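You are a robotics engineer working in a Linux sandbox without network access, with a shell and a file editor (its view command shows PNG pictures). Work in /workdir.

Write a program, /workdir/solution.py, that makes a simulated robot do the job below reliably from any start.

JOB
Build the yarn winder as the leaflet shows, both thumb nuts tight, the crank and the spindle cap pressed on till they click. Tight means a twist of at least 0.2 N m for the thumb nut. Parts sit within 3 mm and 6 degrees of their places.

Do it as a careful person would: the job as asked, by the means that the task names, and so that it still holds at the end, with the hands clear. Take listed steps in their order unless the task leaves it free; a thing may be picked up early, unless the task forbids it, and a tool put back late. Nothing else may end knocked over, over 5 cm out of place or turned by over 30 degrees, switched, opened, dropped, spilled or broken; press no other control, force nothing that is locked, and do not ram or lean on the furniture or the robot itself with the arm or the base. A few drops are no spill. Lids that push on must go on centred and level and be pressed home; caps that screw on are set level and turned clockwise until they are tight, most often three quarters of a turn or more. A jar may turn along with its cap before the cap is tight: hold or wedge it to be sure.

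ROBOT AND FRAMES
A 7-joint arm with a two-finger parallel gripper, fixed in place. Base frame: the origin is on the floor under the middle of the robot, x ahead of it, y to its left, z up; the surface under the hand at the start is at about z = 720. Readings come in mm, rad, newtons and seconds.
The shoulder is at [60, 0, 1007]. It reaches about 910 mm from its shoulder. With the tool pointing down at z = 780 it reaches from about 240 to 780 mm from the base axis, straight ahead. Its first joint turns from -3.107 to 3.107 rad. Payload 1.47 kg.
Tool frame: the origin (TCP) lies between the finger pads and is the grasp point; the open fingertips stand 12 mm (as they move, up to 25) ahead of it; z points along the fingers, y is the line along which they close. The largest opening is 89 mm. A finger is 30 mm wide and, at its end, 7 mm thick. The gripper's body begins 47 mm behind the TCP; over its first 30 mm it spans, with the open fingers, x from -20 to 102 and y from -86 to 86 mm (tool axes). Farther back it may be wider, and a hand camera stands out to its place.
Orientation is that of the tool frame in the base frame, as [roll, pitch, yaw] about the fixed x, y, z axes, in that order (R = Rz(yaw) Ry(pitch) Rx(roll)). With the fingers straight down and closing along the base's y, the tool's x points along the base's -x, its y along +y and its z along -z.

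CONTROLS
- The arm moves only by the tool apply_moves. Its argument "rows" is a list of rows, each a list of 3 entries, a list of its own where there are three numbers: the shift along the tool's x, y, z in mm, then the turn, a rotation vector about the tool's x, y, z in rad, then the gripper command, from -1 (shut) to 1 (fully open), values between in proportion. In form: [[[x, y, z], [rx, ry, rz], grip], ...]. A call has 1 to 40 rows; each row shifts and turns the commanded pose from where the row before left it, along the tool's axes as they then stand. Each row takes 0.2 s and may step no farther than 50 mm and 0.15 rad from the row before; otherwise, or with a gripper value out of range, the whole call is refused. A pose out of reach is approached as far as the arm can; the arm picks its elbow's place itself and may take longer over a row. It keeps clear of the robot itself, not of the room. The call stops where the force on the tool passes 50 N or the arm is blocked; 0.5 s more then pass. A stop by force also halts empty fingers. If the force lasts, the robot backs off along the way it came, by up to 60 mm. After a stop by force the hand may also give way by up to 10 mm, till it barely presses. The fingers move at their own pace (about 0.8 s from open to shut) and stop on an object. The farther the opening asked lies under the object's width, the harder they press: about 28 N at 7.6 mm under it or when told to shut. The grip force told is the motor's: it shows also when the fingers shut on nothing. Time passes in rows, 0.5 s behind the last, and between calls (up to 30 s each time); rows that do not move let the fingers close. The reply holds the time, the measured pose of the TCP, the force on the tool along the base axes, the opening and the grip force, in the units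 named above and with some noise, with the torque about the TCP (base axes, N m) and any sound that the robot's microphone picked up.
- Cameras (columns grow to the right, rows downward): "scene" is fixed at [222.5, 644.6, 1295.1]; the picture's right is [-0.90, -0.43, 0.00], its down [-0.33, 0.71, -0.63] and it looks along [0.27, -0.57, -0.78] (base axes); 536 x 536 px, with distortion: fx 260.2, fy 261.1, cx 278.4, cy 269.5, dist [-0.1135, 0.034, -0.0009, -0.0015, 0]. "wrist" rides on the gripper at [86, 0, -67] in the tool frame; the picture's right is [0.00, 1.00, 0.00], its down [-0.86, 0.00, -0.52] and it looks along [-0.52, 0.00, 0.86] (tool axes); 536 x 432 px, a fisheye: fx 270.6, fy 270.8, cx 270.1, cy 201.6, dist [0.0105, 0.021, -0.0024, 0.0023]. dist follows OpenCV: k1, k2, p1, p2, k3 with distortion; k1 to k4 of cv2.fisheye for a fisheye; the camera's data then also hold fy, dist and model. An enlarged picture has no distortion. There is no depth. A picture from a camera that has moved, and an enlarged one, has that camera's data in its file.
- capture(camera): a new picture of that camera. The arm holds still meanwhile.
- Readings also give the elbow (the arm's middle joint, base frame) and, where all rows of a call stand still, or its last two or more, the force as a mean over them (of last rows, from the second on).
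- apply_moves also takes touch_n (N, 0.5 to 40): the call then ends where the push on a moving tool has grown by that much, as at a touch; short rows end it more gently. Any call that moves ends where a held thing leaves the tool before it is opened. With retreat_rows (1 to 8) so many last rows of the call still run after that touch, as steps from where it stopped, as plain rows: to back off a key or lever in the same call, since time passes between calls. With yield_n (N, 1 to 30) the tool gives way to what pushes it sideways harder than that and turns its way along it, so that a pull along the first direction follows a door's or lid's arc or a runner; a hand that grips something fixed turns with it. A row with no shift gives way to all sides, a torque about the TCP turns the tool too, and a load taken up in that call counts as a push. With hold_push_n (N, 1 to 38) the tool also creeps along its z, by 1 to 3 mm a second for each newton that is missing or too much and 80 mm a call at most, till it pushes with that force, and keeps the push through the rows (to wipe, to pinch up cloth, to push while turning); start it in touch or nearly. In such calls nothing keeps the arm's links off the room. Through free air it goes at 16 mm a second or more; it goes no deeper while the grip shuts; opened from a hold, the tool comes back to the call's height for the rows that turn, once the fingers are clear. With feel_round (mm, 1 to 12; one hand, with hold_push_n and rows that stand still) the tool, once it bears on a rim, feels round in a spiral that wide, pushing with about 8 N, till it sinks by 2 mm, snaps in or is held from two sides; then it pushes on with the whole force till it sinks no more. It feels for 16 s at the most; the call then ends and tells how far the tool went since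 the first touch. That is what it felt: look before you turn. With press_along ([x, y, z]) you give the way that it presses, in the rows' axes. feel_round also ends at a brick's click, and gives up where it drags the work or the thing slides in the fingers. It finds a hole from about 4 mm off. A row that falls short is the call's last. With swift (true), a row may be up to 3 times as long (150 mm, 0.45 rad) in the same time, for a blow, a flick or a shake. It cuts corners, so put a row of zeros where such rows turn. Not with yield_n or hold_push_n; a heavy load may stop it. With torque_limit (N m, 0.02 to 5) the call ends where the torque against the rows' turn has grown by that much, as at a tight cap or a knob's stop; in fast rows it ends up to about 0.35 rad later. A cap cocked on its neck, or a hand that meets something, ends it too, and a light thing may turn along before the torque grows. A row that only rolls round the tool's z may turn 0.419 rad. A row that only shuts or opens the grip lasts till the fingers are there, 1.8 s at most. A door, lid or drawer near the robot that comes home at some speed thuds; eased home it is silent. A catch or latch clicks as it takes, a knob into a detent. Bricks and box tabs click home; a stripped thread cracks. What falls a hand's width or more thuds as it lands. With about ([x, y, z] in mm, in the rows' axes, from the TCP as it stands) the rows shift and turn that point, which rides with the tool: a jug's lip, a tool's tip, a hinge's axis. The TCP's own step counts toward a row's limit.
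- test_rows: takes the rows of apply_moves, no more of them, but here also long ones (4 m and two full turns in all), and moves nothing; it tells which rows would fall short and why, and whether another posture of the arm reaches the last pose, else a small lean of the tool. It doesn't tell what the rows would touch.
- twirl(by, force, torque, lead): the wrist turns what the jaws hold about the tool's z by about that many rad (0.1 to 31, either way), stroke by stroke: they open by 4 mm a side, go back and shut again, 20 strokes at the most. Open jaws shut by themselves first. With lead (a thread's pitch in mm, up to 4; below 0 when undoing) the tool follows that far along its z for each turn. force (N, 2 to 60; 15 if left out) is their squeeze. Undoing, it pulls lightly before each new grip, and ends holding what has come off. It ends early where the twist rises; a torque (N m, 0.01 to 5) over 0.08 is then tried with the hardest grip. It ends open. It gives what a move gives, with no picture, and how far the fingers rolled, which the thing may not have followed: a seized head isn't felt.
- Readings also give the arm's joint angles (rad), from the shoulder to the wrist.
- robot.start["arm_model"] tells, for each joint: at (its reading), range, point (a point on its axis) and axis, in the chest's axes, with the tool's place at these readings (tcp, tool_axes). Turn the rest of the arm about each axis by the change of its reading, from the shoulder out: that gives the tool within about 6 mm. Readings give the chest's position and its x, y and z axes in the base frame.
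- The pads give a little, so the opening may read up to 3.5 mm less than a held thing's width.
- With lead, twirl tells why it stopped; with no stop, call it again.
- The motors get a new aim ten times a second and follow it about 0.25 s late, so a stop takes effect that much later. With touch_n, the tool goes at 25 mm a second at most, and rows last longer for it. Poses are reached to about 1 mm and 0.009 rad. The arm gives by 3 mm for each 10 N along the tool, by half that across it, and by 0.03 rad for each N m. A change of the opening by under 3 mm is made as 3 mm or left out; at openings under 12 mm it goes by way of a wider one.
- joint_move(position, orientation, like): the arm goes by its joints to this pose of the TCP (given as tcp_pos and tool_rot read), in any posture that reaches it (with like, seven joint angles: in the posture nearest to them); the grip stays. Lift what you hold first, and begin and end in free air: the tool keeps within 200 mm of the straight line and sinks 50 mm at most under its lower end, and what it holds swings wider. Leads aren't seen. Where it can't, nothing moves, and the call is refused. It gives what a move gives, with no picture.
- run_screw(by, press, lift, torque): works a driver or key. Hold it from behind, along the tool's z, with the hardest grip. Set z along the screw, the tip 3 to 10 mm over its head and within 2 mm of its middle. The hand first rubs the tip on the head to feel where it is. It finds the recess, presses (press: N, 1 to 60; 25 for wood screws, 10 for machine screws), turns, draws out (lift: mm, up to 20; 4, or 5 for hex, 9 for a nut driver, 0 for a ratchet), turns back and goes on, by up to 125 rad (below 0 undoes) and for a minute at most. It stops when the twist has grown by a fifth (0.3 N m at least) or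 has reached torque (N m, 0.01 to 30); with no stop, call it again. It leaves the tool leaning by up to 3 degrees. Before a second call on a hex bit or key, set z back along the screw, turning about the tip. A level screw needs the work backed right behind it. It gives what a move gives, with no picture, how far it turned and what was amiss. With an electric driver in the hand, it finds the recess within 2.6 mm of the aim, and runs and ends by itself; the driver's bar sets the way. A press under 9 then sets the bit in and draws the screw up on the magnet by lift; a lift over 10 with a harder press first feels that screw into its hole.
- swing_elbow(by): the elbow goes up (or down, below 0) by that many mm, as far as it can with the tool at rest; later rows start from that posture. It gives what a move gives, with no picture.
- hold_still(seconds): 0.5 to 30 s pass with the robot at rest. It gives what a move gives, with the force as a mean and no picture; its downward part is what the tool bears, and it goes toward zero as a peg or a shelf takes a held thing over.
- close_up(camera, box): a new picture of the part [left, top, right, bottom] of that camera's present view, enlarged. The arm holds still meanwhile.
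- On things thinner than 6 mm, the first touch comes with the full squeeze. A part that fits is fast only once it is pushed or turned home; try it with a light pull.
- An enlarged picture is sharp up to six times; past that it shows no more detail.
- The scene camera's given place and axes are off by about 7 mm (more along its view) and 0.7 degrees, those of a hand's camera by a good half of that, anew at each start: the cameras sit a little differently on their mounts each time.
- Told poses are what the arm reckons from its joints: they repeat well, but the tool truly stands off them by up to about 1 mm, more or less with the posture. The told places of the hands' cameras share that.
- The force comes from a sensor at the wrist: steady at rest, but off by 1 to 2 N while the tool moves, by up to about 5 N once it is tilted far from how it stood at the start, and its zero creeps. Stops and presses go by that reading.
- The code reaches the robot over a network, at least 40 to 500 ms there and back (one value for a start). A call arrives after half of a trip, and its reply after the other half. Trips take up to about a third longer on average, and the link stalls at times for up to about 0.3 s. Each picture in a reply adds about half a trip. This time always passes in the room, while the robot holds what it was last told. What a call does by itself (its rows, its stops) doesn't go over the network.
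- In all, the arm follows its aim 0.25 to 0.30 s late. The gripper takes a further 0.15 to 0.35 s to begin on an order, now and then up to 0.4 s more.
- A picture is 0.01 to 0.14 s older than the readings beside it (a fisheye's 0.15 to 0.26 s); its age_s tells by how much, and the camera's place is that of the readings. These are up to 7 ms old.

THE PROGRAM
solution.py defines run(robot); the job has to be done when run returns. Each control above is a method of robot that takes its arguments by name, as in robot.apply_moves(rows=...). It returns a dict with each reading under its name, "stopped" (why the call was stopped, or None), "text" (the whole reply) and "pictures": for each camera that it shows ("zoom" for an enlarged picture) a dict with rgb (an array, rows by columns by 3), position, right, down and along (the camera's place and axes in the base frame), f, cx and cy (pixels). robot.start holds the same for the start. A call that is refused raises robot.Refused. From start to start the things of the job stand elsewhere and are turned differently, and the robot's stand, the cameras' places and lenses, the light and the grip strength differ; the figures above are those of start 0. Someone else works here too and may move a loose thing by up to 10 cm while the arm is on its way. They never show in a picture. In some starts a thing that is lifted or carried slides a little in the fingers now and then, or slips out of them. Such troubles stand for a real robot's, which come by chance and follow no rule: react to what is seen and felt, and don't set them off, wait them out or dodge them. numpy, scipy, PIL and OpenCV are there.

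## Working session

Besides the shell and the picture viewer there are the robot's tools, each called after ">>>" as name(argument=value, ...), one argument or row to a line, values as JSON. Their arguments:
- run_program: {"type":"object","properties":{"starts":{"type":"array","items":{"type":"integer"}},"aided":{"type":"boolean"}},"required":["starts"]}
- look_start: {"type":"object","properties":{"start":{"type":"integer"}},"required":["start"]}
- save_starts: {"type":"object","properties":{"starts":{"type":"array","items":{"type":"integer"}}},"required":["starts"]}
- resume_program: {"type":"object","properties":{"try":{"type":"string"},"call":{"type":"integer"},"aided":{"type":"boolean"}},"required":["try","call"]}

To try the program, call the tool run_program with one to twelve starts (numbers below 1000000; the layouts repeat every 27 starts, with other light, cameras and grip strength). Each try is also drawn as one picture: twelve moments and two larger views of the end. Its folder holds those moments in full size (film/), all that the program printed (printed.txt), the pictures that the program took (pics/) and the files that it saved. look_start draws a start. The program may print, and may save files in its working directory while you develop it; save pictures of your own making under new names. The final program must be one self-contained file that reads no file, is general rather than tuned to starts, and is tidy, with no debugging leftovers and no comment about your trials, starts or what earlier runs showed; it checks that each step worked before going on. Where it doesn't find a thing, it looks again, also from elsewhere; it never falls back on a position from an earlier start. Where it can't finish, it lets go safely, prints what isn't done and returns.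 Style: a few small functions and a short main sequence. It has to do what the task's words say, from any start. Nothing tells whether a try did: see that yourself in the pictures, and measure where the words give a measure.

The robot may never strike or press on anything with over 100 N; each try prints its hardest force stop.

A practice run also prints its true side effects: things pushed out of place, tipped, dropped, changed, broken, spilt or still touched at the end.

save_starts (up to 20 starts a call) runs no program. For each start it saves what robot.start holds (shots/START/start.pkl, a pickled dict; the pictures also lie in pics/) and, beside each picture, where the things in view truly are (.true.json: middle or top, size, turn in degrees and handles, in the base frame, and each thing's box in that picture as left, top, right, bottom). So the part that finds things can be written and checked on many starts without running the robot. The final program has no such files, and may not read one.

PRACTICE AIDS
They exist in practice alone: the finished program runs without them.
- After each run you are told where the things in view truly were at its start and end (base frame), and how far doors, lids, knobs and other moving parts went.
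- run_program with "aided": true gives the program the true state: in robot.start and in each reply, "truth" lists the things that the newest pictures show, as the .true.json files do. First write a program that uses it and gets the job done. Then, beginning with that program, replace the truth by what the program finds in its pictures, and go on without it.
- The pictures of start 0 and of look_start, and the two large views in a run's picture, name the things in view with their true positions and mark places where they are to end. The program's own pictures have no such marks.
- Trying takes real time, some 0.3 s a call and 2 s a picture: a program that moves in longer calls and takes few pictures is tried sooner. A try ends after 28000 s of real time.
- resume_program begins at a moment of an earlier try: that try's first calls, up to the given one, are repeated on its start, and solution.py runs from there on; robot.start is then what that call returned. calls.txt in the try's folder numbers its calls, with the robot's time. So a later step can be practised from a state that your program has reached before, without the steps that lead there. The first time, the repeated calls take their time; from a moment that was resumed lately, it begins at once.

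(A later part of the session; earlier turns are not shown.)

```bash
cd /workdir; cat src/e_arm.py src/f_room.py src/g_plan.py
```

```text
# ---------------------------------------------------------------- the arm

UPPER_ARM, FOREARM = 297.7, 351.2
WRIST = (Rod([(-66, 20), (-48, 48), (-25, 63), (0, 68)]),)


class Slipped(Trouble):
    """The part has left the fingers."""


def wrist_for(pose):
    flange = pose[:3, 3] - 246.8 * pose[:3, 2]
    inward = SHOULDER - flange
    return flange + 76 * unit(inward - (inward @ pose[:3, 2]) * pose[:3, 2])


def stretch(pose):
    """The distance from shoulder to wrist that a pose needs."""
    return norm(wrist_for(pose) - SHOULDER)


def elbow_for(pose):
    """The highest place that the elbow can take at this pose."""
    way, far = unit(wrist_for(pose) - SHOULDER), stretch(pose)
    along = np.clip((UPPER_ARM ** 2 - FOREARM ** 2 + far ** 2) / (2 * far), -UPPER_ARM, UPPER_ARM)
    return SHOULDER + along * way + np.sqrt(UPPER_ARM ** 2 - along ** 2) * unit(Z - way[2] * way)


def wrist_bend(pose):
    """The sine of the hand's downward bend against the forearm; the wrist flips over at zero."""
    wrist = wrist_for(pose)
    across = unit(np.cross(Z, wrist - SHOULDER))
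    return pose[:3, 2] @ carry(turn(*across * 102.7 * DEG), unit(wrist - elbow_for(pose)))


def eased(pose, bend):
    """The pose with so much less lean that the wrist keeps this bend."""
    while wrist_bend(pose) < bend and lean_of(pose) > 0:
        pose = pose @ turn(y=-2 * DEG)
    return pose


def forearm_at(pose):
    """Points under the wrist and the forearm, with the elbow up."""
    ball = np.vstack([circle(72 * np.cos(angle), -72 * np.sin(angle), count=16)[0] for angle in (0, 0.6, 1.2)])
    forearm = np.linspace(wrist_for(pose), elbow_for(pose), 16)[:12, None] + ball
    return np.vstack([wrist_for(pose) + skin(WRIST, 5), forearm.reshape(-1, 3)])


def twist(pose):
    """Roughly the angle of the last joint in the usual posture."""
    return wrap(bearing(pose[:3, 3]) - heading_of(pose))


def between(start, goal, pace=1.0):
    """Poses a row apart from start to goal; the wrist turns the way that its last joint allows."""
    swing = wrap(bearing(goal[:3, 3]) - bearing(start[:3, 3])) - twist(goal) + twist(start)
    if abs(wrap(swing)) < 0.5 and abs(swing) > np.pi and min(abs(twist(start)), abs(twist(goal))) > 2.95:
        swing = wrap(swing)
    rest, way = step_of(inv(start) @ turn(z=-swing) @ goal)[3:], goal[:3, 3] - start[:3, 3]
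    count = max(1, int(np.ceil(max(norm(way) / 40, (abs(swing) + norm(rest)) / 0.14) / pace)))
    return [frame(start[:3, 3] + way * k, (turn(z=swing * k) @ start @ turn(*rest * k))[:3, :3])
            for k in np.arange(1, count + 1) / count]


class Arm:
    def __init__(self, robot):
        self.robot, self.opening, self.mount = robot, OPEN, np.eye(4)
        self.part, self.held, self.part_width = None, None, 0.0     # the part in the hand, and its pose there
        self.clicked = False
        self.note(robot.start)
        self.aim, self.settled, self.landings = self.pose, True, 0
        self.lens = self.wide = View(robot.start["pictures"]["wrist"])
        self.camera = inv(self.pose) @ self.lens.told

    def note(self, reply):
        self.reply, self.width = reply, reply["grip_width"]
        self.clicked |= any(sound in str(reply.get("heard")) for sound in ("snap", "click"))
        self.pose = frame(reply["tcp_pos"], Rotation.from_euler("xyz", reply["tool_rot"]).as_matrix())

    def check_hold(self):
        empty = self.width < max(self.part_width - 6, self.part_width / 2)
        if self.part and (empty or "left the tool" in str(self.reply["stopped"])):
            raise Slipped("it slipped from the fingers")

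    def rows(self, poses):
        steps = [step_of(inv(a) @ b) for a, b in zip([self.aim, *poses], poses)]
        return [[step[:3].tolist(), step[3:].tolist(), 2 * self.opening / OPEN - 1] for step in steps]

    def follow(self, poses, **options):
        """Moves through the poses; tells whether the last one was reached with no stop.

        The robot doesn't tell its commanded pose, so aim is drawn toward where free moves land.
        """
        self.settled, start = False, self.aim
        for k in range(0, len(poses), 40):
            self.note(self.robot.apply_moves(rows=self.rows(poses[k:k + 40]), **options))
            self.aim = poses[k:k + 40][-1]
            miss = step_of(inv(self.aim) @ self.pose)
            if self.reply["stopped"] or "hold_push_n" in options or norm(miss[:3]) > 6 or norm(miss[3:]) > 0.06:
                self.aim_here()
                self.check_hold()
                return False
        self.check_hold()
        if not options and norm(step_of(inv(start) @ self.aim) * (1, 1, 1, 30, 30, 30)) > 15:
            self.landings += 1
            self.aim = self.aim @ nudge(miss * max(1 / (self.landings + 0.5), 0.25))
        return True

    def aim_here(self):
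        self.aim, self.landings = self.pose, 0

    def line(self, goal, pace=1.0, **options):
        return self.follow(between(self.aim, goal, pace), **options)

    def settle(self, goal):
        """Rises to the goal's height, goes over to it, and takes out a miss that is more than the usual scatter."""
        level = shift(z=goal[2, 3] - self.aim[2, 3]) @ self.aim
        self.follow([*between(self.aim, level), *between(level, goal)])
        for _ in range(2):
            if norm(step_of(inv(goal) @ self.pose) * (1, 1, 0, 70, 70, 70)) > 0.8:
                self.aim = self.pose
                self.line(goal)

    def can_follow(self, poses):
        return not self.robot.test_rows(rows=self.rows(poses)).get("would fall short")

    def take_posture(self, goal):
        """Goes by the joints to a pose in free air, with the elbow up."""
        usual = [bearing(goal[:3, 3]), 0, 0, 1.9, 0, 1.2, twist(goal)]
        angles = Rotation.from_matrix(goal[:3, :3]).as_euler("xyz")
        self.note(self.robot.joint_move(position=goal[:3, 3].tolist(), orientation=angles.tolist(),
                                        like=[float(angle) for angle in usual]))
        self.aim, self.settled, self.landings = goal, False, 0

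    def tangled(self):
        joints = self.reply["joint angles"]
        return abs(joints[2]) > 1.9 or abs(joints[4]) > 2 or abs(wrap(joints[6] - twist(self.pose))) > 2

    def raise_elbow(self):
        sag = elbow_for(self.pose)[2] - self.reply["elbow"][2]
        if sag > 40:
            self.note(self.robot.swing_elbow(by=float(sag)))
            self.settled = False

    def push(self, force, poses=(), **options):
        """Bears straight down with this force, at rest or through the poses."""
        self.follow(poses or [self.aim] * 10, hold_push_n=force, press_along=(-self.aim[2, :3]).tolist(), **options)

    def set_fingers(self, opening):
        self.opening = float(np.clip(opening, 0, OPEN))
        self.follow([self.aim])

    def rest(self):
        if not self.settled:
            self.note(self.robot.hold_still(seconds=0.5))
            self.settled = True

    def look(self, target=None, field=None):
        """The wrist camera's view, enlarged to a field round a target if one is given."""
        self.rest()
        cover = [(hand_shape(round(self.width), round(fingertip(self.width))), self.pose)]
        if target is None:
            self.wide = View(self.robot.capture(camera="wrist")["pictures"]["wrist"], self.mount, cover)
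            return self.wide
        target = carry(inv(self.pose @ self.camera @ self.mount), target)
        half = np.clip(self.lens.focal[0] * field / norm(target) / 2, 30, 210)
        centre = np.clip(self.lens.pixels(target), half, self.lens.size - half)
        box = [int(value) for value in (*(centre - half), *(centre + half))]
        return View(self.robot.close_up(camera="wrist", box=box)["pictures"]["zoom"], self.mount, cover, self.wide)

    def viewpoint(self, target, distance, heading, lean):
        """The pose of the tool from which its camera looks straight at the target."""
        camera = tool((0, 0, 0), heading, lean) @ self.camera
        return tool(target - distance * camera[:3, 2] - camera[:3, 3], heading, lean)


# ---------------------------------------------------------------- the room

def grown(image, mm, cell):
    size = 2 * int(round(mm / cell)) + 1
    return cv2.dilate(image, cv2.getStructuringElement(cv2.MORPH_ELLIPSE, (size, size)))


def distance_to(mask, cell):
    return cell * cv2.distanceTransform((~mask).astype(np.uint8), cv2.DIST_L2, 5)


def blobs(mask, least):
    """The connected parts of a mask that have at least so many cells."""
    _, labels, stats, _ = cv2.connectedComponentsWithStats(mask.astype(np.uint8))
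    return mask & (stats[labels, cv2.CC_STAT_AREA] >= least)


class Room:
    """The table's walls, the known things on it, and a height for whatever else stands there."""

    def __init__(self, base):
        self.base, self.grid = base, Grid(base[:3, 3], 500)
        self.things = {"base": (BASE, base)}
        self.handled, self.dropped, self.fast = set(), set(), set()
        self.failures, self.vacant = [], []     # poses at which the hand failed; places searched in vain
        self.origins = {}                       # the pose from which each part was last taken
        self.walls, self.top, self.hidden, self.bulky, self.clutter = [], None, None, None, None

    def measure(self, scan):
        like, seen = scan.per_view("table", 0)
        green = cv2.morphologyEx(((like * seen).max(0) > 0.6).astype(np.uint8), cv2.MORPH_OPEN, np.ones((4, 4)))
        green = blobs(green > 0, 3000)
        hull = cv2.convexHull(np.argwhere(green)[:, ::-1].astype(np.int32))
        self.top = cv2.fillConvexPoly(np.zeros(green.shape, np.uint8), hull, 1) > 0
        self.hidden = ~green & (distance_to(~self.top, self.grid.cell) > 16)
        thick = distance_to(distance_to(~self.hidden, self.grid.cell) > 65, self.grid.cell) < 95
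        self.bulky = self.hidden & thick
        corners = self.grid.places[tuple(cv2.approxPolyDP(hull, 2.5, True)[:, 0, ::-1].T)]
        self.walls = []
        for a, b in zip(corners, np.roll(corners, 1, 0)):
            inward = unit(np.array([a[1] - b[1], b[0] - a[0], 0]))
            inward *= np.sign(inward[:2] @ (self.base[:2, 3] - a))
            if norm(b - a) > 220 and inward[:2] @ (SHOULDER[:2] - a) > 100:
                self.walls.append((inward, inward[:2] @ a - 5))

    def relief(self, things):
        heights = np.zeros(self.grid.places.shape[:2], np.float32)
        for shape, pose in things:
            points = carry(pose, skin(shape, 1.5))
            np.maximum.at(heights, self.grid.cells(points), points[:, 2] - TABLE)
        return heights

    def note(self, part, pose):
        """Notes where a part is; one that sits in its holder tells the holder's place too."""
        self.things[part], level = (part.shape, pose), pose[2, 2] > 0.99
        if self.clutter is not None:
            self.clutter[(distance_to(self.relief([(part.shape, pose)]) > 0, self.grid.cell) < 12) & ~self.bulky] = 0
        if part is BRIDGE and level and abs(pose[2, 3] - TABLE - 10) < 1:
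            self.things["rest"] = BRIDGE_REST, shift(z=-10) @ pose
        if part in GUIDES and level and abs(pose[2, 3] - TABLE - 8) < 1 and not self.covers(pose):
            ways = [pose @ turn(z=angle) @ inv(GUIDE_SOCKETS[part]) for angle in (0, np.pi)]
            last = self.things.get("block", (None, ways[0]))[1]
            self.things["block"] = GUIDE_BLOCK, max(ways, key=lambda way: way[:3, 0] @ last[:3, 0])

    def covers(self, pose):
        """Whether the pose is over the base."""
        return bool(BASE[0].holds((inv(self.base) @ pose)[:3, 3] * (1, 1, 0) + Z))

    def others(self, *left_out):
        return [thing for key, thing in self.things.items() if key not in left_out]

    def size_up_clutter(self, views):
        """Small unknown things count as 45 mm high; big ones rise toward the back, like the leaflet."""
        unexplained = Scan(views, self.grid, self.others()).per_view("table", 0)[1].max(0) > 0.9
        known = distance_to(self.relief(self.others()) > 1, self.grid.cell)
        unknown = self.hidden & (known > 3) & (self.bulky | blobs(self.hidden & unexplained & (known > 8), 25))
        self.clutter, behind = 45 * unknown.astype(np.float32), unknown & self.bulky
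        for depth in range(0, 96, 4):
            behind = behind & np.roll(unknown, np.rint(self.base[:2, 1] * depth / self.grid.cell).astype(int), (0, 1))
            self.clutter = np.maximum(self.clutter, behind * np.float32(2.8 * (depth + 4)))


def with_arm(pose, body):
    return np.vstack([carry(pose, body), forearm_at(pose)])


class Space:
    """Tells how near points come to the walls and to the given things."""

    def __init__(self, room, things, clutter=True):
        self.grid, self.walls, self.failures = room.grid, room.walls, room.failures
        heights = np.maximum(room.relief(things), room.clutter * clutter)
        self.maps = {mm: TABLE + grown(heights, mm, self.grid.cell) for mm in (2, 6, 12, 22)}

    def depth(self, points, margin):
        """How far the points lie under the things' tops, with the things widened by the margin."""
        return (self.maps[margin][self.grid.cells(points)] - points[:, 2]).max()

    def wall_gap(self, points):
        return min([(points @ inward).min() - offset for inward, offset in self.walls], default=np.inf)

    def risk(self, points):
        gap = self.wall_gap(points)
        for margin, risk in ((12, 0), (6, 1), (2, 4)):
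            if gap > margin + 2 and self.depth(points, margin) < -0.9:
                return risk
        return np.inf

    def failures_near(self, pose):
        return sum(norm((other - pose)[:2, 3]) < 25 and norm((other - pose)[:3, :3]) < 0.5 for other in self.failures)

    def freed(self, pose, body):
        """The pose drawn in from the walls and from the arm's limit, and raised clear of all things."""
        start = pose
        for _ in range(3):
            inward = unit((SHOULDER - pose[:3, 3]) * (1, 1, 0))
            pose = shift(*inward * 1.15 * max(stretch(pose) - 641, 0)) @ pose
            for inward, offset in self.walls:
                pose = shift(*inward * max(20 + offset - (with_arm(pose, body) @ inward).min(), 0)) @ pose
            pose = shift(z=max(self.depth(with_arm(pose, body), 22) + 20, start[2, 3] - pose[2, 3])) @ pose
        return pose

    def route(self, start, goal, body):
        """Poses that carry the body from over start to over goal, rising once and sinking once."""
        bend = min(wrist_bend(start), wrist_bend(goal), 0.6) - 0.03
        poses = [self.freed(eased(pose, bend), body) for pose in (start, *between(start, goal))]
        needed = np.array([pose[2, 3] for pose in poses])
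        needed[1:-1] = np.max([needed[:-2], needed[1:-1], needed[2:]], 0)
        heights = np.minimum(np.maximum.accumulate(needed), np.maximum.accumulate(needed[::-1])[::-1])
        return [shift(z=height - pose[2, 3]) @ pose for pose, height in zip(poses, heights)]


@lru_cache(maxsize=32)
def hand_points(opening, width):
    """The hand's surface at this opening, with the fingers as long as they get in closing to width."""
    return np.vstack([piece.skin(5) for piece in hand_shape(opening, max(fingertip(opening), fingertip(width)))])


def hand_at(pose, opening, width):
    """These points at a pose; those far from the fingertips are set lower, as they are less well known."""
    points = hand_points(opening, width)
    return carry(pose, points) + np.outer(0.05 * np.minimum(points[:, 2] - 10, 0), Z)


def limb_at(pose, opening, width):
    return np.vstack([hand_at(pose, opening, width), forearm_at(pose)])


# ---------------------------------------------------------------- choosing a grasp

# Where a thing may meet the pads: across them, and back from their tips.
ASIDES, DEPTHS = (0, -7, 7, -12, 12), (18, 15, 13, 11.5, 10.5, 9.5, 8.5, 7, 5.5, 4.2, 3.2)


@dataclass
class Plan:
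    cost: float
    width: float
    opening: float          # of the fingers as they come down
    pick: np.ndarray        # the tool's pose as it takes the part
    place: np.ndarray       # and as it puts it down
    swing: np.ndarray       # how the part is turned on the table as the fingers close

    def result(self, pose):
        """Where the part comes to be, from this pose."""
        return self.place @ inv(self.pick) @ self.swing @ pose


def opening_for(width):
    return min(width + 15, OPEN)


def workable(pose):
    """Whether the hand leans no farther than it can over a table."""
    return -51 * DEG < lean_of(pose) < 81 * DEG and abs(pose[2, 1]) < 0.45


def awkwardness(pose):
    if not workable(pose) or abs(twist(pose)) > 2.85:
        return np.inf
    lean, bend = lean_of(pose), wrist_bend(pose)
    reach = max(stretch(pose), stretch(shift(z=50) @ pose))
    if reach > 643 or bend < 0.15:
        return np.inf
    leaning = 4 * lean ** 2 + 2 * abs(lean) + 3 * max(-lean, 0) + 60 * pose[2, 1] ** 2
    return leaning + 0.25 * twist(pose) ** 2 + max(reach - 625, 0) / 10 + 10 * max(0.35 - bend, 0)


def play(aside, depth, lean):
    """How far a thing that meets the pads there can slide down before it is out of them."""
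    return min(depth / np.cos(lean), (16 + np.sign(lean) * aside) / max(abs(np.sin(lean)), 0.01))


def grasps(room, part, grips, poses):
    """Yields (cost, width, the tool's pose in the part's frame) for the deepest grasps
    that keep the hand off the part and off the table at each of the part's poses."""
    spaces = [Space(room, [(part.shape, pose)], False) for pose in poses]
    sides = (1,) if part.turns > 1 and all(pose[2, 2] > 0.99 for pose in poses) else (1, -1)
    for rank, (point, line, width) in enumerate(grips):
        ahead = -Z if line[2] == 0 else X
        for side, angle, aside in product(sides, range(0, 360, 10), ASIDES):
            axes = frame(point, np.c_[np.cross(side * line, ahead), side * line, ahead]) @ turn(y=angle * DEG)
            if not all(workable(pose @ axes) for pose in poses):
                continue
            options = ((depth, axes @ shift(-aside, 0, depth - fingertip(width))) for depth in DEPTHS)
            free = (option for option in options if all(
                space.depth(hand_at(pose @ option[1], opening_for(width), width), 2) < -1.2
                for pose, space in zip(poses, spaces)))
            for depth, grasp in islice(free, 0, 7, 2):
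                hold = np.mean([40 / play(aside, depth, lean_of(pose @ axes)) for pose in poses])
                yield min(rank, 2) + hold + aside ** 2 / 80, width, grasp


def easiest(poses, grasp, width, space, openings=()):
    """Of the part's poses, each given as (cost, pose), the one where this grasp is easiest.

    Gives the cost, the tool's pose and the opening; narrower openings than the usual one may be offered.
    """
    best = np.inf, None, None
    costs = [cost + awkwardness(pose @ grasp) + 15 * space.failures_near(pose @ grasp) for cost, pose in poses]
    for cost, k in sorted(zip(costs, range(len(poses)))):
        for extra, opening in zip((0, 3), (opening_for(width), *openings)):
            if cost + extra < best[0]:
                total = cost + extra + space.risk(limb_at(poses[k][1] @ grasp, opening, width))
                best = min(best, (total, poses[k][1] @ grasp, opening), key=lambda entry: entry[0])
    return best


def plans(room, part, grips, goals, skew=0.0):
    """Ways to take the part from where it lies to one of the goals, (cost, pose), the best first.

    A turned part that has fallen over is planned for as if it were rolled till its y is level.
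    A rod may be taken at a skew, which the closing fingers take out.
    """
    here, space, found = room.things[part][1], Space(room, room.others(part)), []
    over = part.turns > 1 and abs(here[2, 2]) < 0.99
    roll = turn(z=-np.arctan2(here[2, 1], -here[2, 0]) * over)
    starts = [here @ roll @ turn(z=2 * np.pi * k / part.turns) for k in range(part.turns)]
    goals = [(cost, pose @ roll if pose[2, 2] > 0.99 else pose) for cost, pose in goals]
    sides = [starts[0], starts[0] @ turn(z=np.pi)][:1 + (part.turns > 1 and here[2, 2] < 0.99)]
    options = [option for side in sides for option in grasps(room, part, grips, (side, goals[0][1]))]
    for cost, width, grasp in sorted(options, key=lambda option: option[0] + 6 * lean_of(goals[0][1] @ option[2]) ** 2):
        limit, span = found[-1].cost if len(found) > 5 else 60, width / np.cos(skew) + 32 * abs(np.tan(skew))
        pivot = carry(here, carry(grasp, 18 * Z) * Z)
        swing = shift(*pivot) @ turn(z=skew) @ shift(*-pivot)
        if cost > limit or span > 82 or skew and space.depth(carry(swing @ here, skin(part.shape, 4)), 2) > 2:
            continue
        swung = [(cost, swing @ pose) for pose in starts]
        cost, pick, opening = easiest(swung, grasp, span, space, [min(span + 6, OPEN)])
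        putting, place, _ = easiest(goals, grasp, width, space) if cost < limit else (np.inf, None, None)
        if cost + putting < limit:
            found.append(Plan(cost + putting, width, opening, pick, place, swing))
            found = sorted(found, key=lambda plan: plan.cost)[:6]
    return found
```

```bash
cd /workdir; cat z_dev.py; cat src/b_parts.py; cat runs/039_start1022/printed.txt; cut -c1-200 runs/039_start1022/calls.txt | sed -n 150,260p
```

```text
# ==== development hooks (not part of the final program)
import pickle as _pk, sys as _sys
np.set_printoptions(precision=2, suppress=True, linewidth=200)
_log = open("log.txt", "w") if __name__ != "solution_check" else None
_n = [0]
def L(*a): print(*a, file=_log, flush=True)
def _d(P): return "(%.1f %.1f %.1f h%.1f l%.1f)" % (*P[:3, 3], heading_of(P) / DEG, np.arcsin(np.clip(P[2, 0], -1, 1)) / DEG)
_KNOWN = {'stopped','text','clock','tcp_pos','tool_rot','ft_force','wrist_torque','grip_width','gripper_force','joint angles','elbow','chest position','chest axes','truth','pictures','scene','wrist','arm_model'}
class _Robot:
    def __init__(s, r): s._r = r; s.start = r.start; s.Refused = r.Refused; s.k = 0
    def __getattr__(s, name):
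        def call(**kw):
            rep = getattr(s._r, name)(**kw); s.k += 1
            who = [f.f_code.co_name for f in (_sys._getframe(i) for i in range(1, 6))]
            who = [w for w in who if w not in ("follow", "line", "set_fingers", "push", "call", "<lambda>", "w", "rest")][:2]
            if name == "test_rows": L("  #%d test" % s.k, rep["text"][:200])
            elif "tcp_pos" in rep and (name != "hold_still" or kw["seconds"] > .5):
                P = frame(rep["tcp_pos"], Rotation.from_euler("xyz", rep["tool_rot"]).as_matrix())
                L("  #%d" % s.k, "<".join(who), name[:5], len(kw.get("rows", "")), {k: v for k, v in kw.items() if k not in ("rows", "position", "orientation", "like")} or "", "t%.0f" % rep["clock"], _d(P), "F", rep["ft_force"], "T", rep["wrist_torque"], "w", rep["grip_width"], rep["stopped"] or "",
                  {k: v for k, v in rep.items() if k not in _KNOWN and not k.startswith(("joints", "hardest", "mean force"))} or "", ("q", np.round(rep["joint angles"], 1).tolist(), round(rep["elbow"][2])) if "approach" in who else "")

            return rep
        return call
_fit = fit_edges
_fits = []
def fit_edges(views, shape, poses, sigma, search, others=()):
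    x, sup = _fit(views, shape, poses, sigma, search, others)
    if _sys._getframe(2).f_code.co_name in ("<genexpr>", "<listcomp>") or _sys._getframe(1).f_code.co_name == "fit" and search == 4: return x, sup
    _n[0] += 1; name = next((p.name for p in STEPS if p.shape is shape), "base"); who = _sys._getframe(2).f_code.co_name
    L("  fit%d" % _n[0], who, name, np.array(x) * np.where(np.array(sigma) < .2, 1e3, 1) * (np.array(sigma) > 0), "sup %.2f" % sup, "" if who == "calibrate" else poses(x, views[-1])[0][:3, 3])
    v = views[-1]; pose, cam = poses(x, v); im = v.rgb[:, :, ::-1].copy()
    for u in outline(v, shape, pose, cam, others)[1]: cv2.circle(im, (int(u[0] * 16), int(u[1] * 16)), 14, (0, 255, 0), -1, cv2.LINE_AA, 4)
    cv2.putText(im, "%d %s %s %.2f" % (_n[0], who, name, sup), (4, 24), 0, .8, (255, 255, 255), 2)
    cv2.imwrite("fit%03d.jpg" % _n[0], im)
    return x, sup
def _wrapf(name, show):
    f = globals()[name]
    def w(*a, **k):
        r = f(*a, **k); show(r, *a); return r
    globals()[name] = w
def _cv(v): return dict(rgb=v.rgb, told=v.told, pose=v.pose, focal=v.focal, centre=v.centre, dist=v.dist, fisheye=v.fisheye, tool=v.cover[0][1] if v.cover else None, width=float(v.cover[0][0][-3].low[1] * 2) if v.cover else None)
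_views = []
_look = Arm.look
def _look2(self, *a):
    v = _look(self, *a); c = _cv(v); c["call"] = self.robot.k; c["who"] = _sys._getframe(1).f_code.co_name; del c["rgb"]; _views.append(c); return v
Arm.look = _look2
_wrapf("choose", lambda r, arm, room, part, *a: L("PLAN", part.name, r and ("%.1f" % r.cost, r.width, _d(r.pick), _d(r.place))))
_wrapf("take_stock", lambda r, room, *a: L("STOCK", {getattr(k, "name", k): np.round(v[1][:2, 3]).tolist() for k, v in room.things.items()}))
_wrapf("calibrate", lambda r, arm, *a: L("CAL", step_of(r[0]) * [1, 1, 1, 1, 1, 1 / DEG], step_of(arm.mount) * [1, 1, 1, 1e3, 1e3, 1e3]))
_wrapf("peak_twist", lambda r, *a: L("PEAK %.2f" % r))
_wrapf("nut_stroke", lambda r, *a: L("SWEEP", len(r), _d(r[0]), _d(r[-1])))
_wrapf("height_on_seat", lambda r, room, part: L("AT", part.name, "%.1f" % r, "skew %.1f" % (skew_on_seat(room, part) / DEG), (inv(room.base) @ room.things[part][1])[:3, 3], "tilt %.0f" % (np.arccos(np.clip(room.things[part][1][2, 2], -1, 1)) / DEG)))
_wrapf("lower", lambda r, arm, seat, f: L("GAP", arm.part.name, (inv(seat) @ arm.pose @ arm.held)[:3, 3]))
_wrapf("identify", lambda r, arm, room, part, g: L("IDENT", part.name, g[:3, 3], r[0][:3, 3], "tilt %.0f" % (np.arccos(np.clip(r[0][2, 2], -1, 1)) / DEG), "%.2f" % r[1]))
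_wrapf("slide_plan", lambda r, room, part: L("SLIDE", part.name, r[0] is not None and (_d(r[0]), _d(r[1]))))
_mh = measure_held
def measure_held(arm, room):
    h = arm.held; _mh(arm, room); L("HELD", arm.part.name, step_of(shift(z=-15) @ arm.held @ inv(h) @ shift(z=15)) * [1, 1, 1, 1e3, 1e3, 1e3])
DROPS = {}
_rng = None
_follow = Arm.follow
def _follow2(self, poses, **o):
    global _rng
    if _rng is None: _rng = np.random.default_rng(int(abs(self.robot.start["pictures"]["scene"]["rgb"].astype(int).sum())) + SEED)
    key = self.part and (self.part.name.split()[-1] if "gear" not in self.part.name[-4:] else self.part.name.split()[0])
    if self.part and DROPS.get(key, 0) > 0 and not o:
        up = poses[-1][2, 3] - self.aim[2, 3]
        if _sys._getframe(2).f_code.co_name == "approach" and up > 15 and _rng.random() < .4:
            DROPS[key] -= 1; _follow(self, [shift(z=min(up, _rng.uniform(8, 30))) @ self.aim])
            rows = self.rows([self.aim]); rows[0][2] = float(min(1, 2 * (self.width + 8) / OPEN - 1))
            self.note(self.robot.apply_moves(rows=rows)); L("DROP early", self.part.name)
            return _follow(self, [self.aim])
        if len(poses) > 4 and _sys._getframe(1).f_code.co_name == "approach":
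            DROPS[key] -= 1
            k = int(_rng.integers(1, min(len(poses) - 1, 14))); rows = self.rows(poses[:k + 2])
            for r in rows[max(k - 2, 0):]: r[2] = float(min(1, 2 * (self.width + 8) / OPEN - 1))
            self.note(self.robot.apply_moves(rows=rows)); self.aim = poses[:k + 2][-1]; L("DROP", self.part.name)
            return _follow(self, [self.aim])
    return _follow(self, poses, **o)
Arm.follow = _follow2
SEED = 0
_fit_on = fit_on
SKEW = False
def fit_on(arm, room, part):
    if SKEW and part is CRANK and part in room.fast:
        seat, a = CRANK.seat, np.random.default_rng(int(arm.reply["clock"])).choice([-70, -25, -7, 6, 20, 60]); L("SKEWING", a)
        CRANK.seat = seat @ turn(z=a * DEG)
        try: _fit_on(arm, room, part)
        except Trouble: L("SKEW FAILED")
        CRANK.seat = seat; L("SKEWED")
    try: return _fit_on(arm, room, part)
    except Trouble as t:
        L("FAILED", part.name)
        if not DROPS or part in STEPS[:4]: raise
        print("FAILED", part.name)
NUTTEST = 0
#DROPLINE
if NUTTEST:
    _slide_on = slide_on; _r2 = np.random.default_rng(1)
    def slide_on(arm, room, seat):
        o = _r2.choice([0, 1.0, 1.5]) * np.exp(1j * _r2.uniform(0, 6.3)); L("OFFSET %.1f" % abs(o))
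        _slide_on(arm, room, shift(o.real, o.imag) @ seat); L("ENDGAP", (inv(seat) @ arm.pose @ arm.held)[:3, 3])
    def run(robot):
        arm = Arm(robot); room = survey(arm)
        for k in range(NUTTEST):
            for part in NUTS:
                try:
                    locate(arm, room, part); height_on_seat(room, part)
                    plan = choose(arm, room, part, part.grips, seats(room, part))
                    if not plan: move_aside(arm, room, part); continue
                    put_on(arm, room, part, plan); locate(arm, room, part); L("RESULT", part.name, "%.1f" % height_on_seat(room, part))
                    move_aside(arm, room, part)
                except Trouble as t: L("TROUBLE", t); make_safe(arm, room)
_run = run
def run(robot):
    try: _run(_Robot(robot))
    finally: _pk.dump(_views, open("views.pkl", "wb"))


# ---------------------------------------------------------------- the kit
# Each part stands on z = 0. The base's x runs toward the guides' rings, its y to the back.

RED_PIN, BLUE_PIN, SPINDLE_PIN, POSTS = -50.0, 16.6, 59.2, (-110.0, 110.0)
RINGS = tuple(Rod([(22, 11.8), (22.2, 11.8)], colour, 158, y) for colour, y in (("purple", 30), ("orange", -30)))
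BASE = (
    Box((-135, 180), (-56, 56), (0, 22), "tan"), *RINGS,
    *[Rod([(22, 8), (25, 8), (25, 4), (49, 4)], x=x) for x in (RED_PIN, BLUE_PIN, SPINDLE_PIN)],
    *[Rod([(22, 7), (38, 7), (38, 2.9), (54.5, 2.9)], x=x) for x in POSTS],
    Mark(*[circle(4, 22.8, x, y, 16) for x in (-120, 120) for y in (-42, 42)],
         *[circle(3.7, 22.2, 158, y, 16) for y in (-30, 30)]))
BRIDGE_REST = (*[Box((x - 7, x + 7), (-26, 26), (0, 18)) for x in (-85, 85)], Box((-85, 85), (-5, 5), (0, 6)))
GUIDE_BLOCK = (Box((-55, 55), (-25, 25), (0, 24), "black"),)


@dataclass(eq=False)
class Part:
    name: str
    shape: tuple
    seat: np.ndarray            # its pose on the base
    entry: float                # how far over its seat it meets what takes it
    grips: tuple                # (point, line of closing, width)
    spare_grips: tuple          # good for moving it about, not for fitting it
    tilts: tuple = ()           # the other ways in which it can rest, in degrees from upright
    tipping: tuple = ()         # tilts from which it falls toward upright
    turns: int = 24             # it fits in so many turns about its axis
    round: bool = True          # no picture tells its turn


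def across(*levels):
    """Grips across the axis, each given as (height, width)."""
    return tuple(((0, 0, z), Y, width) for z, width in levels)


def endwise(length):
    return (((0, 0, length / 2), Z, length),)


def gear(name, colour, count, hub, pin, grips, spare_grips, tilt, *bores):
    root = 1.5 * count - 3.75
    shape = (Rod([(0, root), (10, root)], colour), Rod([(10, 9), *hub], colour), Teeth(count),
             Mark(circle(4.25, 0), *bores))
    return Part(name, shape, shift(pin, 0, 25), 24, grips, spare_grips, (tilt,), (30,) * (tilt > 100), count, False)


def nut(name, post):
    shape = (Rod([(0, 8), (6, 8), (6, 13), (13, 13), (14, 12.1)], "brass"), Mark(circle(3.3, 14), circle(3.3, 0)))
    return Part(name, shape, shift(post, 0, 46), 9, across((12, 26)), across((7, 26)) + endwise(14),
                (50, 90, 180), (70, 80))


def guide(name, colour, height, y):
    points, tangents = circle(7.75, 0, count=24)
    eye = points[:, ::-1] + (0, 0, height - 10.8), tangents[:, ::-1]
    shape = (Rod([(0, 3.5), (16, 3.5)]), Rod([(16, 8), (46, 8), (48, 6)], colour),
             Wire(1.75, stroke((0, 0, 48), (0, 0, height - 20), 24)), Wire(2.2, eye))
    sleeve = [((0, 0, 40), carry(turn(z=angle * DEG), Y), 16) for angle in (0, -20, 20, -40, 40)]
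    grips = (((0, 0, height - 6), X, 5), *sleeve, *across((height - 32, 3.5)))
    spare_grips = across((22, 16), (height - 55, 3.5), (height - 10.8, 20))
    return Part(name, shape, shift(158, y, 6), 16, grips, spare_grips, (90,), (), 2, False)


RED = gear("red gear", "red", 28, [(42, 9), (43, 8), (43, 5), (54, 5), (55, 4)], RED_PIN,
           across((36, 18)), across((52, 10)), 131)
BLUE = gear("blue gear", "blue", 16, [(29, 9), (30, 8)], BLUE_PIN,
            across((28, 18)), across((5, 53)), 132, circle(4.25, 30))
SPINDLE = gear("spindle gear", "yellow", 12, [(43.5, 9), (43.5, 5), (143.4, 5), (143.4, 3.5), (153, 3.5)], SPINDLE_PIN,
               across((112, 10), (75, 10), (36, 18)), across((135, 10), (5, 41)), 97)
BRIDGE = Part("gear bridge", (
    Box((-125, 125), (-17, 17), (0, 8), "grey"),
    Mark(*[circle(9.6, 8, x) for x in (RED_PIN, BLUE_PIN, SPINDLE_PIN)], *[circle(3.3, 8, x, 0, 16) for x in POSTS])),
    shift(0, 0, 38), 140, (((-15, 0, 7), Y, 34),), tuple(((x, 0, 7), Y, 34) for x in (15, -40, 40)),
    turns=1, round=False)
NUTS = nut("left thumb nut", POSTS[0]), nut("right thumb nut", POSTS[1])
THREAD_START = 5.7                  # how far over its seat a nut meets the thread
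CRANK = Part("winder crank", (
    Rod([(0, 12), (14, 12)], "black"), Box((-7, 7), (-57, -10), (0, 8), "black"),
    Rod([(8, 5), (12, 8), (36, 8), (40, 5)], "brown", y=-49), Mark(circle(5.2, 14))),
    shift(RED_PIN, 0, 68), 12, (((0, 0, 13), X, 24),),
    (*endwise(14), *[((0, -49, 28), unit(Y + side * 0.07 * X), 16) for side in (-1, 1)], ((0, -49, 30), X, 16)),
    turns=1, round=False)
PLATTER = Part("cone platter", (
    Rod([(0, 40), (4.8, 40), (4.8, 24), (18.2, 24)], "tan"), Mark(circle(5.3, 18.2), circle(5.3, 0))),
    shift(SPINDLE_PIN, 0, 68.5), 109.5, across((17, 48)), across((2.5, 80)), (180,), (60, 70))
CONE = Part("winding cone", (Rod([(0, 23.5), (81, 13.5), (82, 12.5)], "brown"), Mark(circle(5.3, 82))),
            shift(SPINDLE_PIN, 0, 86.5), 91.5, across((62, 35)), across((40, 40), (15, 46)) + endwise(82), (97,))
CAP = Part("spindle cap", (Rod([(0, 11), (14, 11)], "black"), Mark(circle(3.7, 0, count=16), circle(1, 18, count=2))),
           shift(SPINDLE_PIN, 0, 168.5), 9.5, across((12, 22)), across((3, 22)) + endwise(18), (90, 180))
GUIDES = guide("tall yarn guide", "purple", 132, 30), guide("short yarn guide", "orange", 87, -30)
STEPS = (RED, BLUE, SPINDLE, BRIDGE, *NUTS, CRANK, PLATTER, CONE, CAP, *GUIDES)
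SQUAT, RODS = (RED, BLUE, *NUTS, PLATTER, CAP), (SPINDLE, CONE, *GUIDES)
EXPOSED = (GUIDES[0], CRANK)        # fitting the later parts may turn these
GUIDE_SOCKETS = dict(zip(GUIDES, (shift(30, 0, 8), shift(-30, 0, 8))))
gear bridge: the hand met something
gear bridge: the hand met something
Stopped: the gear bridge could not be fitted. Not done: gear bridge, left thumb nut, right thumb nut, winder crank, cone platter, winding cone, spindle cap, tall yarn guide, short yarn guide.
150 257.7 s apply_moves
151 258.7 s apply_moves
152 261.6 s apply_moves
153 262.7 s swing_elbow
154 264.0 s hold_still
155 264.2 s close_up
156 265.8 s apply_moves
157 266.9 s apply_moves
158 268.0 s swing_elbow
159 268.9 s apply_moves
160 269.9 s apply_moves
161 272.4 s apply_moves
162 273.5 s swing_elbow
163 274.7 s hold_still
164 274.9 s close_up
165 276.8 s apply_moves
166 277.9 s swing_elbow
167 278.8 s apply_moves
168 283.2 s apply_moves
169 284.6 s apply_moves
170 285.5 s apply_moves
171 286.6 s apply_moves
172 287.8 s swing_elbow
173 289.1 s apply_moves
174 290.4 s apply_moves
175 291.5 s swing_elbow
176 293.3 s apply_moves
177 295.1 s swing_elbow
178 296.3 s hold_still
179 296.5 s close_up
180 298.4 s apply_moves
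181 300.0 s apply_moves
182 301.2 s hold_still
183 301.5 s capture
184 307.1 s apply_moves
185 308.3 s hold_still
186 308.5 s close_up
187 312.4 s apply_moves
188 313.4 s swing_elbow
189 314.7 s hold_still
190 314.9 s close_up
191 340.1 s apply_moves
192 342.9 s apply_moves
193 343.9 s swing_elbow
194 344.9 s apply_moves
195 346.3 s apply_moves
196 348.1 s apply_moves
197 352.7 s apply_moves
198 353.8 s apply_moves
199 355.0 s apply_moves
200 356.1 s swing_elbow
201 358.2 s apply_moves
202 360.1 s swing_elbow
203 361.1 s apply_moves
204 363.5 s apply_moves
205 364.8 s hold_still
206 365.0 s capture
207 370.8 s apply_moves
208 372.0 s hold_still
209 372.3 s close_up
210 376.9 s apply_moves
211 378.1 s hold_still
212 378.4 s close_up
213 390.6 s test_rows
214 390.9 s test_rows
215 391.1 s test_rows
216 391.3 s test_rows
217 391.6 s test_rows
218 391.9 s test_rows
219 395.0 s test_rows
220 395.2 s test_rows
221 395.5 s test_rows
222 395.7 s test_rows
223 397.3 s apply_moves
224 401.6 s apply_moves
225 403.0 s swing_elbow
226 404.2 s hold_still
227 404.5 s close_up
228 406.2 s apply_moves
229 407.3 s swing_elbow
230 408.2 s apply_moves
231 410.6 s apply_moves
232 411.8 s hold_still
233 412.1 s close_up
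234 414.1 s apply_moves
235 415.1 s apply_moves
236 417.3 s apply_moves
237 418.4 s swing_elbow
238 419.6 s hold_still
239 419.8 s close_up
240 421.5 s apply_moves
241 422.6 s swing_elbow
242 423.6 s apply_moves
243 427.4 s apply_moves
244 428.8 s apply_moves
245 429.8 s apply_moves
246 430.9 s apply_moves
247 432.1 s swing_elbow
248 434.2 s apply_moves
249 435.8 s swing_elbow
250 437.1 s hold_still
251 437.3 s close_up
252 438.6 s test_rows
253 438.8 s test_rows
254 439.1 s test_rows
255 439.4 s test_rows
256 439.6 s test_rows
257 439.8 s test_rows
258 443.3 s test_rows
259 443.6 s test_rows
260 443.9 s test_rows
```

```bash
cd /workdir; cat src/h_bench.py | sed -n 1,140p; ./build.sh
```

```text
# ---------------------------------------------------------------- finding things

UPRIGHT = np.eye(4)
CRANK_LYING = [shift(z=12) @ turn(x=4.2 * DEG) @ turn(y=side * 92 * DEG) for side in (-1, 1)]
GUIDE_STAND = (*GUIDE_BLOCK, *[Rod([(24, 8), (56, 8)], colour, x) for colour, x in (("purple", 30), ("orange", -30))])


def resting(part, rotation):
    """The part turned so, with its lowest point at zero."""
    return shift(z=-carry(rotation, skin(part.shape, 2))[:, 2].min()) @ rotation


def laid_out(part):
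    """The attitudes in which the part may be laid out."""
    if part is CRANK:
        return [*CRANK_LYING, UPRIGHT]
    return [shift(z=10)] if part is BRIDGE else [shift(z=8)] if part in GUIDES else [UPRIGHT]


def fallen(part):
    """The attitudes in which it may come to rest after a fall, the most upright first."""
    if part is CRANK:
        return [UPRIGHT, *CRANK_LYING]
    return [UPRIGHT] * (part not in GUIDES) + [resting(part, turn(y=tilt * DEG)) for tilt in part.tilts]


def all_turns(part, attitudes):
    """These attitudes, in all the turns about the vertical that differ in their colours."""
    count = 72 if part is BRIDGE else 36 if part is CRANK else 24
    return [way for attitude in attitudes
            for way in turned(attitude, count if part.turns == 1 or abs(attitude[2, 2]) < 0.99 else 1)]


def calibrate(arm, views, base, searches):
    """Fits the base's pose and the wrist camera's mount together; gives the pose and the fit's support."""
    for search in searches:
        base = shift(z=TABLE - base[2, 3]) @ base
        x, support = fit_edges(views, BASE, lambda x, view: (base @ nudge(x), view.told @ arm.mount @ nudge(x[6:])),
                               [8, 8, 0.4, 0, 0, 0.05, 4, 4, 6, 0.01, 0.01, 0.01], search)
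        base, arm.mount = base @ nudge(x), arm.mount @ nudge(x[6:])
    return base, support


def table_bearing(robot):
    """The way from the shoulder to the middle of the table within reach."""
    scan = Scan([View(robot.start["pictures"][camera]) for camera in ("scene", "wrist")], Grid(SHOULDER, 700, 10))
    green = (scan.slice("table", 0) > 0.6) & (norm(scan.grid.places - SHOULDER[:2], axis=2) < 700)
    if green.sum() < 200:
        raise Trouble("the table is not in sight")
    return bearing(np.median(scan.grid.places[green], 0))


def find_base(arm):
    ahead = table_bearing(arm.robot)
    for swing in (0, -20, 20):
        way = ahead + swing * DEG
        view = arm.viewpoint((*SHOULDER[:2] + 520 * np.array([np.cos(way), np.sin(way)]), TABLE), 480, way, 28 * DEG)
        if swing == 0:
            spot = view[:3, 3] - 80 * np.array([np.cos(way), np.sin(way), 0])
            arm.line(frame(spot, (turn(z=way - bearing(arm.pose[:3, 3])) @ arm.pose)[:3, :3]))
            arm.take_posture(tool(spot, way))
        arm.line(view)
        wide = arm.look()
        for score, guess in islice(Scan([wide], Grid(view[:3, 3], 450, 4)).best(BASE, turned(UPRIGHT, 60)), 1):
            if score > 0.62:
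                return fit_pose([wide], BASE, guess, [8, 8, 6, 0, 0, 0.06], 14)[0]
    raise Trouble("the base is not in sight")


def overview(arm, base, enlarged=True):
    """Wide views of the table and enlarged ones of the base, from three sides and high above all things."""
    wide, near = [], []
    for x, y, distance, swing, lean in ((-20, -60, 430, 0, 28), (-90, -20, 410, 90, 18), (130, -40, 410, -90, 18)):
        target = carry(base, (x, y, 0))
        arm.line(arm.viewpoint(target, distance, bearing(target) + swing * DEG, lean * DEG))
        wide.append(arm.look())
        near += [arm.look(carry(base, (22, 0, 22)), 370)] if enlarged else []
    return wide, near


def likeliest(room, scan, shape, ways, left_out=(), prior=1.0):
    """Yields (score, pose) for free places of the table where the shape seems to be."""
    free = room.top & ~room.bulky & (grown(room.relief(room.others(*left_out)), 6, room.grid.cell) < 1)
    far = norm(scan.grid.places - room.base[:2, 3], axis=2)
    return scan.best(shape, ways, free[room.grid.cells(scan.grid.places)] * prior * np.clip(1.6 - far / 500, 0, 1))


def take_stock(room, views):
    """Finds the loose parts, the most distinct first, and then what else stands about."""
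    scan = Scan(views, room.grid)
    room.measure(scan)
    for _, pose in islice(likeliest(room, scan, GUIDE_STAND, turned(UPRIGHT, 60)), 1):
        room.note(GUIDES[0], pose @ GUIDE_SOCKETS[GUIDES[0]])
        room.note(GUIDES[1], pose @ GUIDE_SOCKETS[GUIDES[1]])
    for part in (RED, BLUE, PLATTER, CONE, BRIDGE, CRANK, *NUTS, SPINDLE, CAP):
        for _, pose in islice(likeliest(room, scan, part.shape, all_turns(part, laid_out(part))), 1):
            room.note(part, pose)
    room.size_up_clutter(views)


def survey(arm):
    base = find_base(arm)
    wide, near = overview(arm, base)
    base, support = calibrate(arm, near, base, (14, 14, 8, 3))
    if support < 0.45:
        raise Trouble("the base does not look as it should")
    for view in wide:
        view.pose = view.told @ arm.mount
    room = Room(base)
    take_stock(room, wide)
    for x, swing in ((-40, 140), (90, 60), (-30, -50), (80, -140)):
        target = carry(base, (x, 0, 22))
        if approach(arm, room, arm.viewpoint(target, 240, bearing(target) - swing * DEG, 0)):
            near.append(arm.look(target, 240))
    room.base = calibrate(arm, near, base, (3, 0))[0]
    room.things["base"] = BASE, room.base
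    return room


def body(arm):
    """Points of the hand, and of the part that it holds, in the tool's frame."""
    points = hand_points(int(max(arm.width, arm.opening)), 20)
    return np.vstack([points, carry(arm.held, skin(arm.part.shape, 4))]) if arm.part else points


def approach(arm, room, goal):
    """Travels over all things to the nearest free pose above the goal."""
    route = Space(room, room.others()).route(arm.aim, goal, body(arm))
    lifted = shift(z=route[0][2, 3] - arm.aim[2, 3]) @ arm.aim
    if lifted[2, 3] > arm.aim[2, 3] + 1:
        arm.line(lifted)
    arrived = arm.follow([pose for a, b in zip([arm.aim, *route], route) for pose in between(a, b, 1.05)])
    arm.raise_elbow()
    return arrived


def untangle(arm, room):
    """Brings the arm back to its usual posture, high over the base."""
2047 solution.py
```

>>> run_program(
  starts=[1022,1017],
)

```text
start 1022: the program ran to its end; ended at 1651 s after 821 calls; force stops 0; side effects: none; picture: runs/040_start1022/film.png
truly, at the start (base frame, mm): red gear middle [414.0, 660.0, 747.0], turned -166.0 degrees; blue gear middle [234.0, 416.0, 735.0], turned -44.0 degrees; spindle gear middle [704.0, 379.0, 796.0], turned -9.0 degrees; gear bridge middle [401.0, 225.0, 734.0], turned -52.0 degrees; cone platter middle [523.0, 263.0, 729.0], turned -55.0 degrees; winding cone middle [712.0, 142.0, 761.0], turned -131.0 degrees; tall yarn guide middle [617.0, 161.0, 794.0], turned 25.0 degrees; short yarn guide middle [563.0, 136.0, 772.0], turned 25.0 degrees; thumb nut middle [607.0, 484.0, 727.0], turned 138.0 degrees; thumb nut middle [353.0, 443.0, 727.0], turned 69.0 degrees; winder crank middle [430.0, 330.0, 730.0], turned 18.0 degrees; spindle cap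 middle [647.0, 248.0, 729.0], turned 145.0 degrees; guide block middle [590.0, 148.0, 732.0], turned -65.0 degrees; bridge rest middle [401.0, 225.0, 725.0], turned -52.0 degrees
truly, at the end (base frame, mm): red gear middle [477.0, 463.0, 772.0], turned -148.0 degrees; blue gear middle [524.0, 416.0, 760.0], turned -45.0 degrees; gear bridge middle [513.0, 428.0, 762.0], turned -45.0 degrees; cone platter middle [554.0, 386.0, 797.0], turned 92.0 degrees; winding cone middle [555.0, 386.0, 847.0], turned -102.0 degrees; tall yarn guide middle [646.0, 338.0, 792.0], turned 135.0 degrees; short yarn guide middle [603.0, 295.0, 770.0], turned 135.0 degrees; thumb nut middle [435.0, 506.0, 773.0], turned 139.0 degrees; thumb nut middle [590.0, 350.0, 773.0], turned 88.0 degrees; winder crank middle [461.0, 447.0, 808.0], turned -43.0 degrees; spindle cap middle [554.0, 386.0, 898.0], turned -141.0 degrees; leaflet middle [761.0, 582.0, 853.0], turned -38.0 degrees; bridge rest middle [402.0, 225.0, 725.0], turned -52.0 degrees
left thumb nut: tight at 0.30 N m
right thumb nut: tight at 0.28 N m
The yarn winder is built.

start 1017: the program ran to its end; ended at 1539 s after 837 calls; force stops 0; side effects: none; picture: runs/040_start1017/film.png
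truly, at the start (base frame, mm): red gear middle [232.0, 455.0, 747.0], turned 62.0 degrees; blue gear middle [414.0, 591.0, 735.0], turned -44.0 degrees; spindle gear middle [598.0, -42.0, 796.0], turned 62.0 degrees; gear bridge middle [424.0, 204.0, 734.0], turned -53.0 degrees; cone platter middle [656.0, 146.0, 729.0], turned -31.0 degrees; winding cone middle [740.0, 228.0, 761.0], turned -16.0 degrees; tall yarn guide middle [591.0, 64.0, 794.0], turned 50.0 degrees; short yarn guide middle [552.0, 18.0, 772.0], turned 50.0 degrees; thumb nut middle [566.0, 450.0, 727.0], turned 162.0 degrees; thumb nut middle [531.0, 205.0, 727.0], turned -20.0 degrees; winder crank middle [692.0, 52.0, 730.0], turned -148.0 degrees; spindle cap middle [376.0, 344.0, 729.0], turned 154.0 degrees; guide block middle [572.0, 41.0, 732.0], turned -40.0 degrees; bridge rest middle [424.0, 204.0, 725.0], turned -53.0 degrees
truly, at the end (base frame, mm): red gear middle [477.0, 392.0, 772.0], turned 95.0 degrees; blue gear middle [524.0, 346.0, 760.0], turned -112.0 degrees; gear bridge middle [512.0, 357.0, 762.0], turned -45.0 degrees; cone platter middle [554.0, 315.0, 797.0], turned 29.0 degrees; winding cone middle [554.0, 315.0, 847.0], turned -4.0 degrees; tall yarn guide middle [646.0, 267.0, 792.0], turned 134.0 degrees; short yarn guide middle [603.0, 224.0, 770.0], turned 135.0 degrees; thumb nut middle [435.0, 435.0, 773.0], turned -51.0 degrees; thumb nut middle [590.0, 279.0, 773.0], turned 29.0 degrees; winder crank middle [461.0, 377.0, 808.0], turned -47.0 degrees; spindle cap middle [554.0, 315.0, 898.0], turned -162.0 degrees; leaflet middle [739.0, 486.0, 853.0], turned -40.0 degrees; bridge rest middle [424.0, 204.0, 725.0], turned -53.0 degrees
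blue gear: it slipped from the fingers
left thumb nut: tight at 0.31 N m
right thumb nut: tight at 0.32 N m
The yarn winder is built.
```

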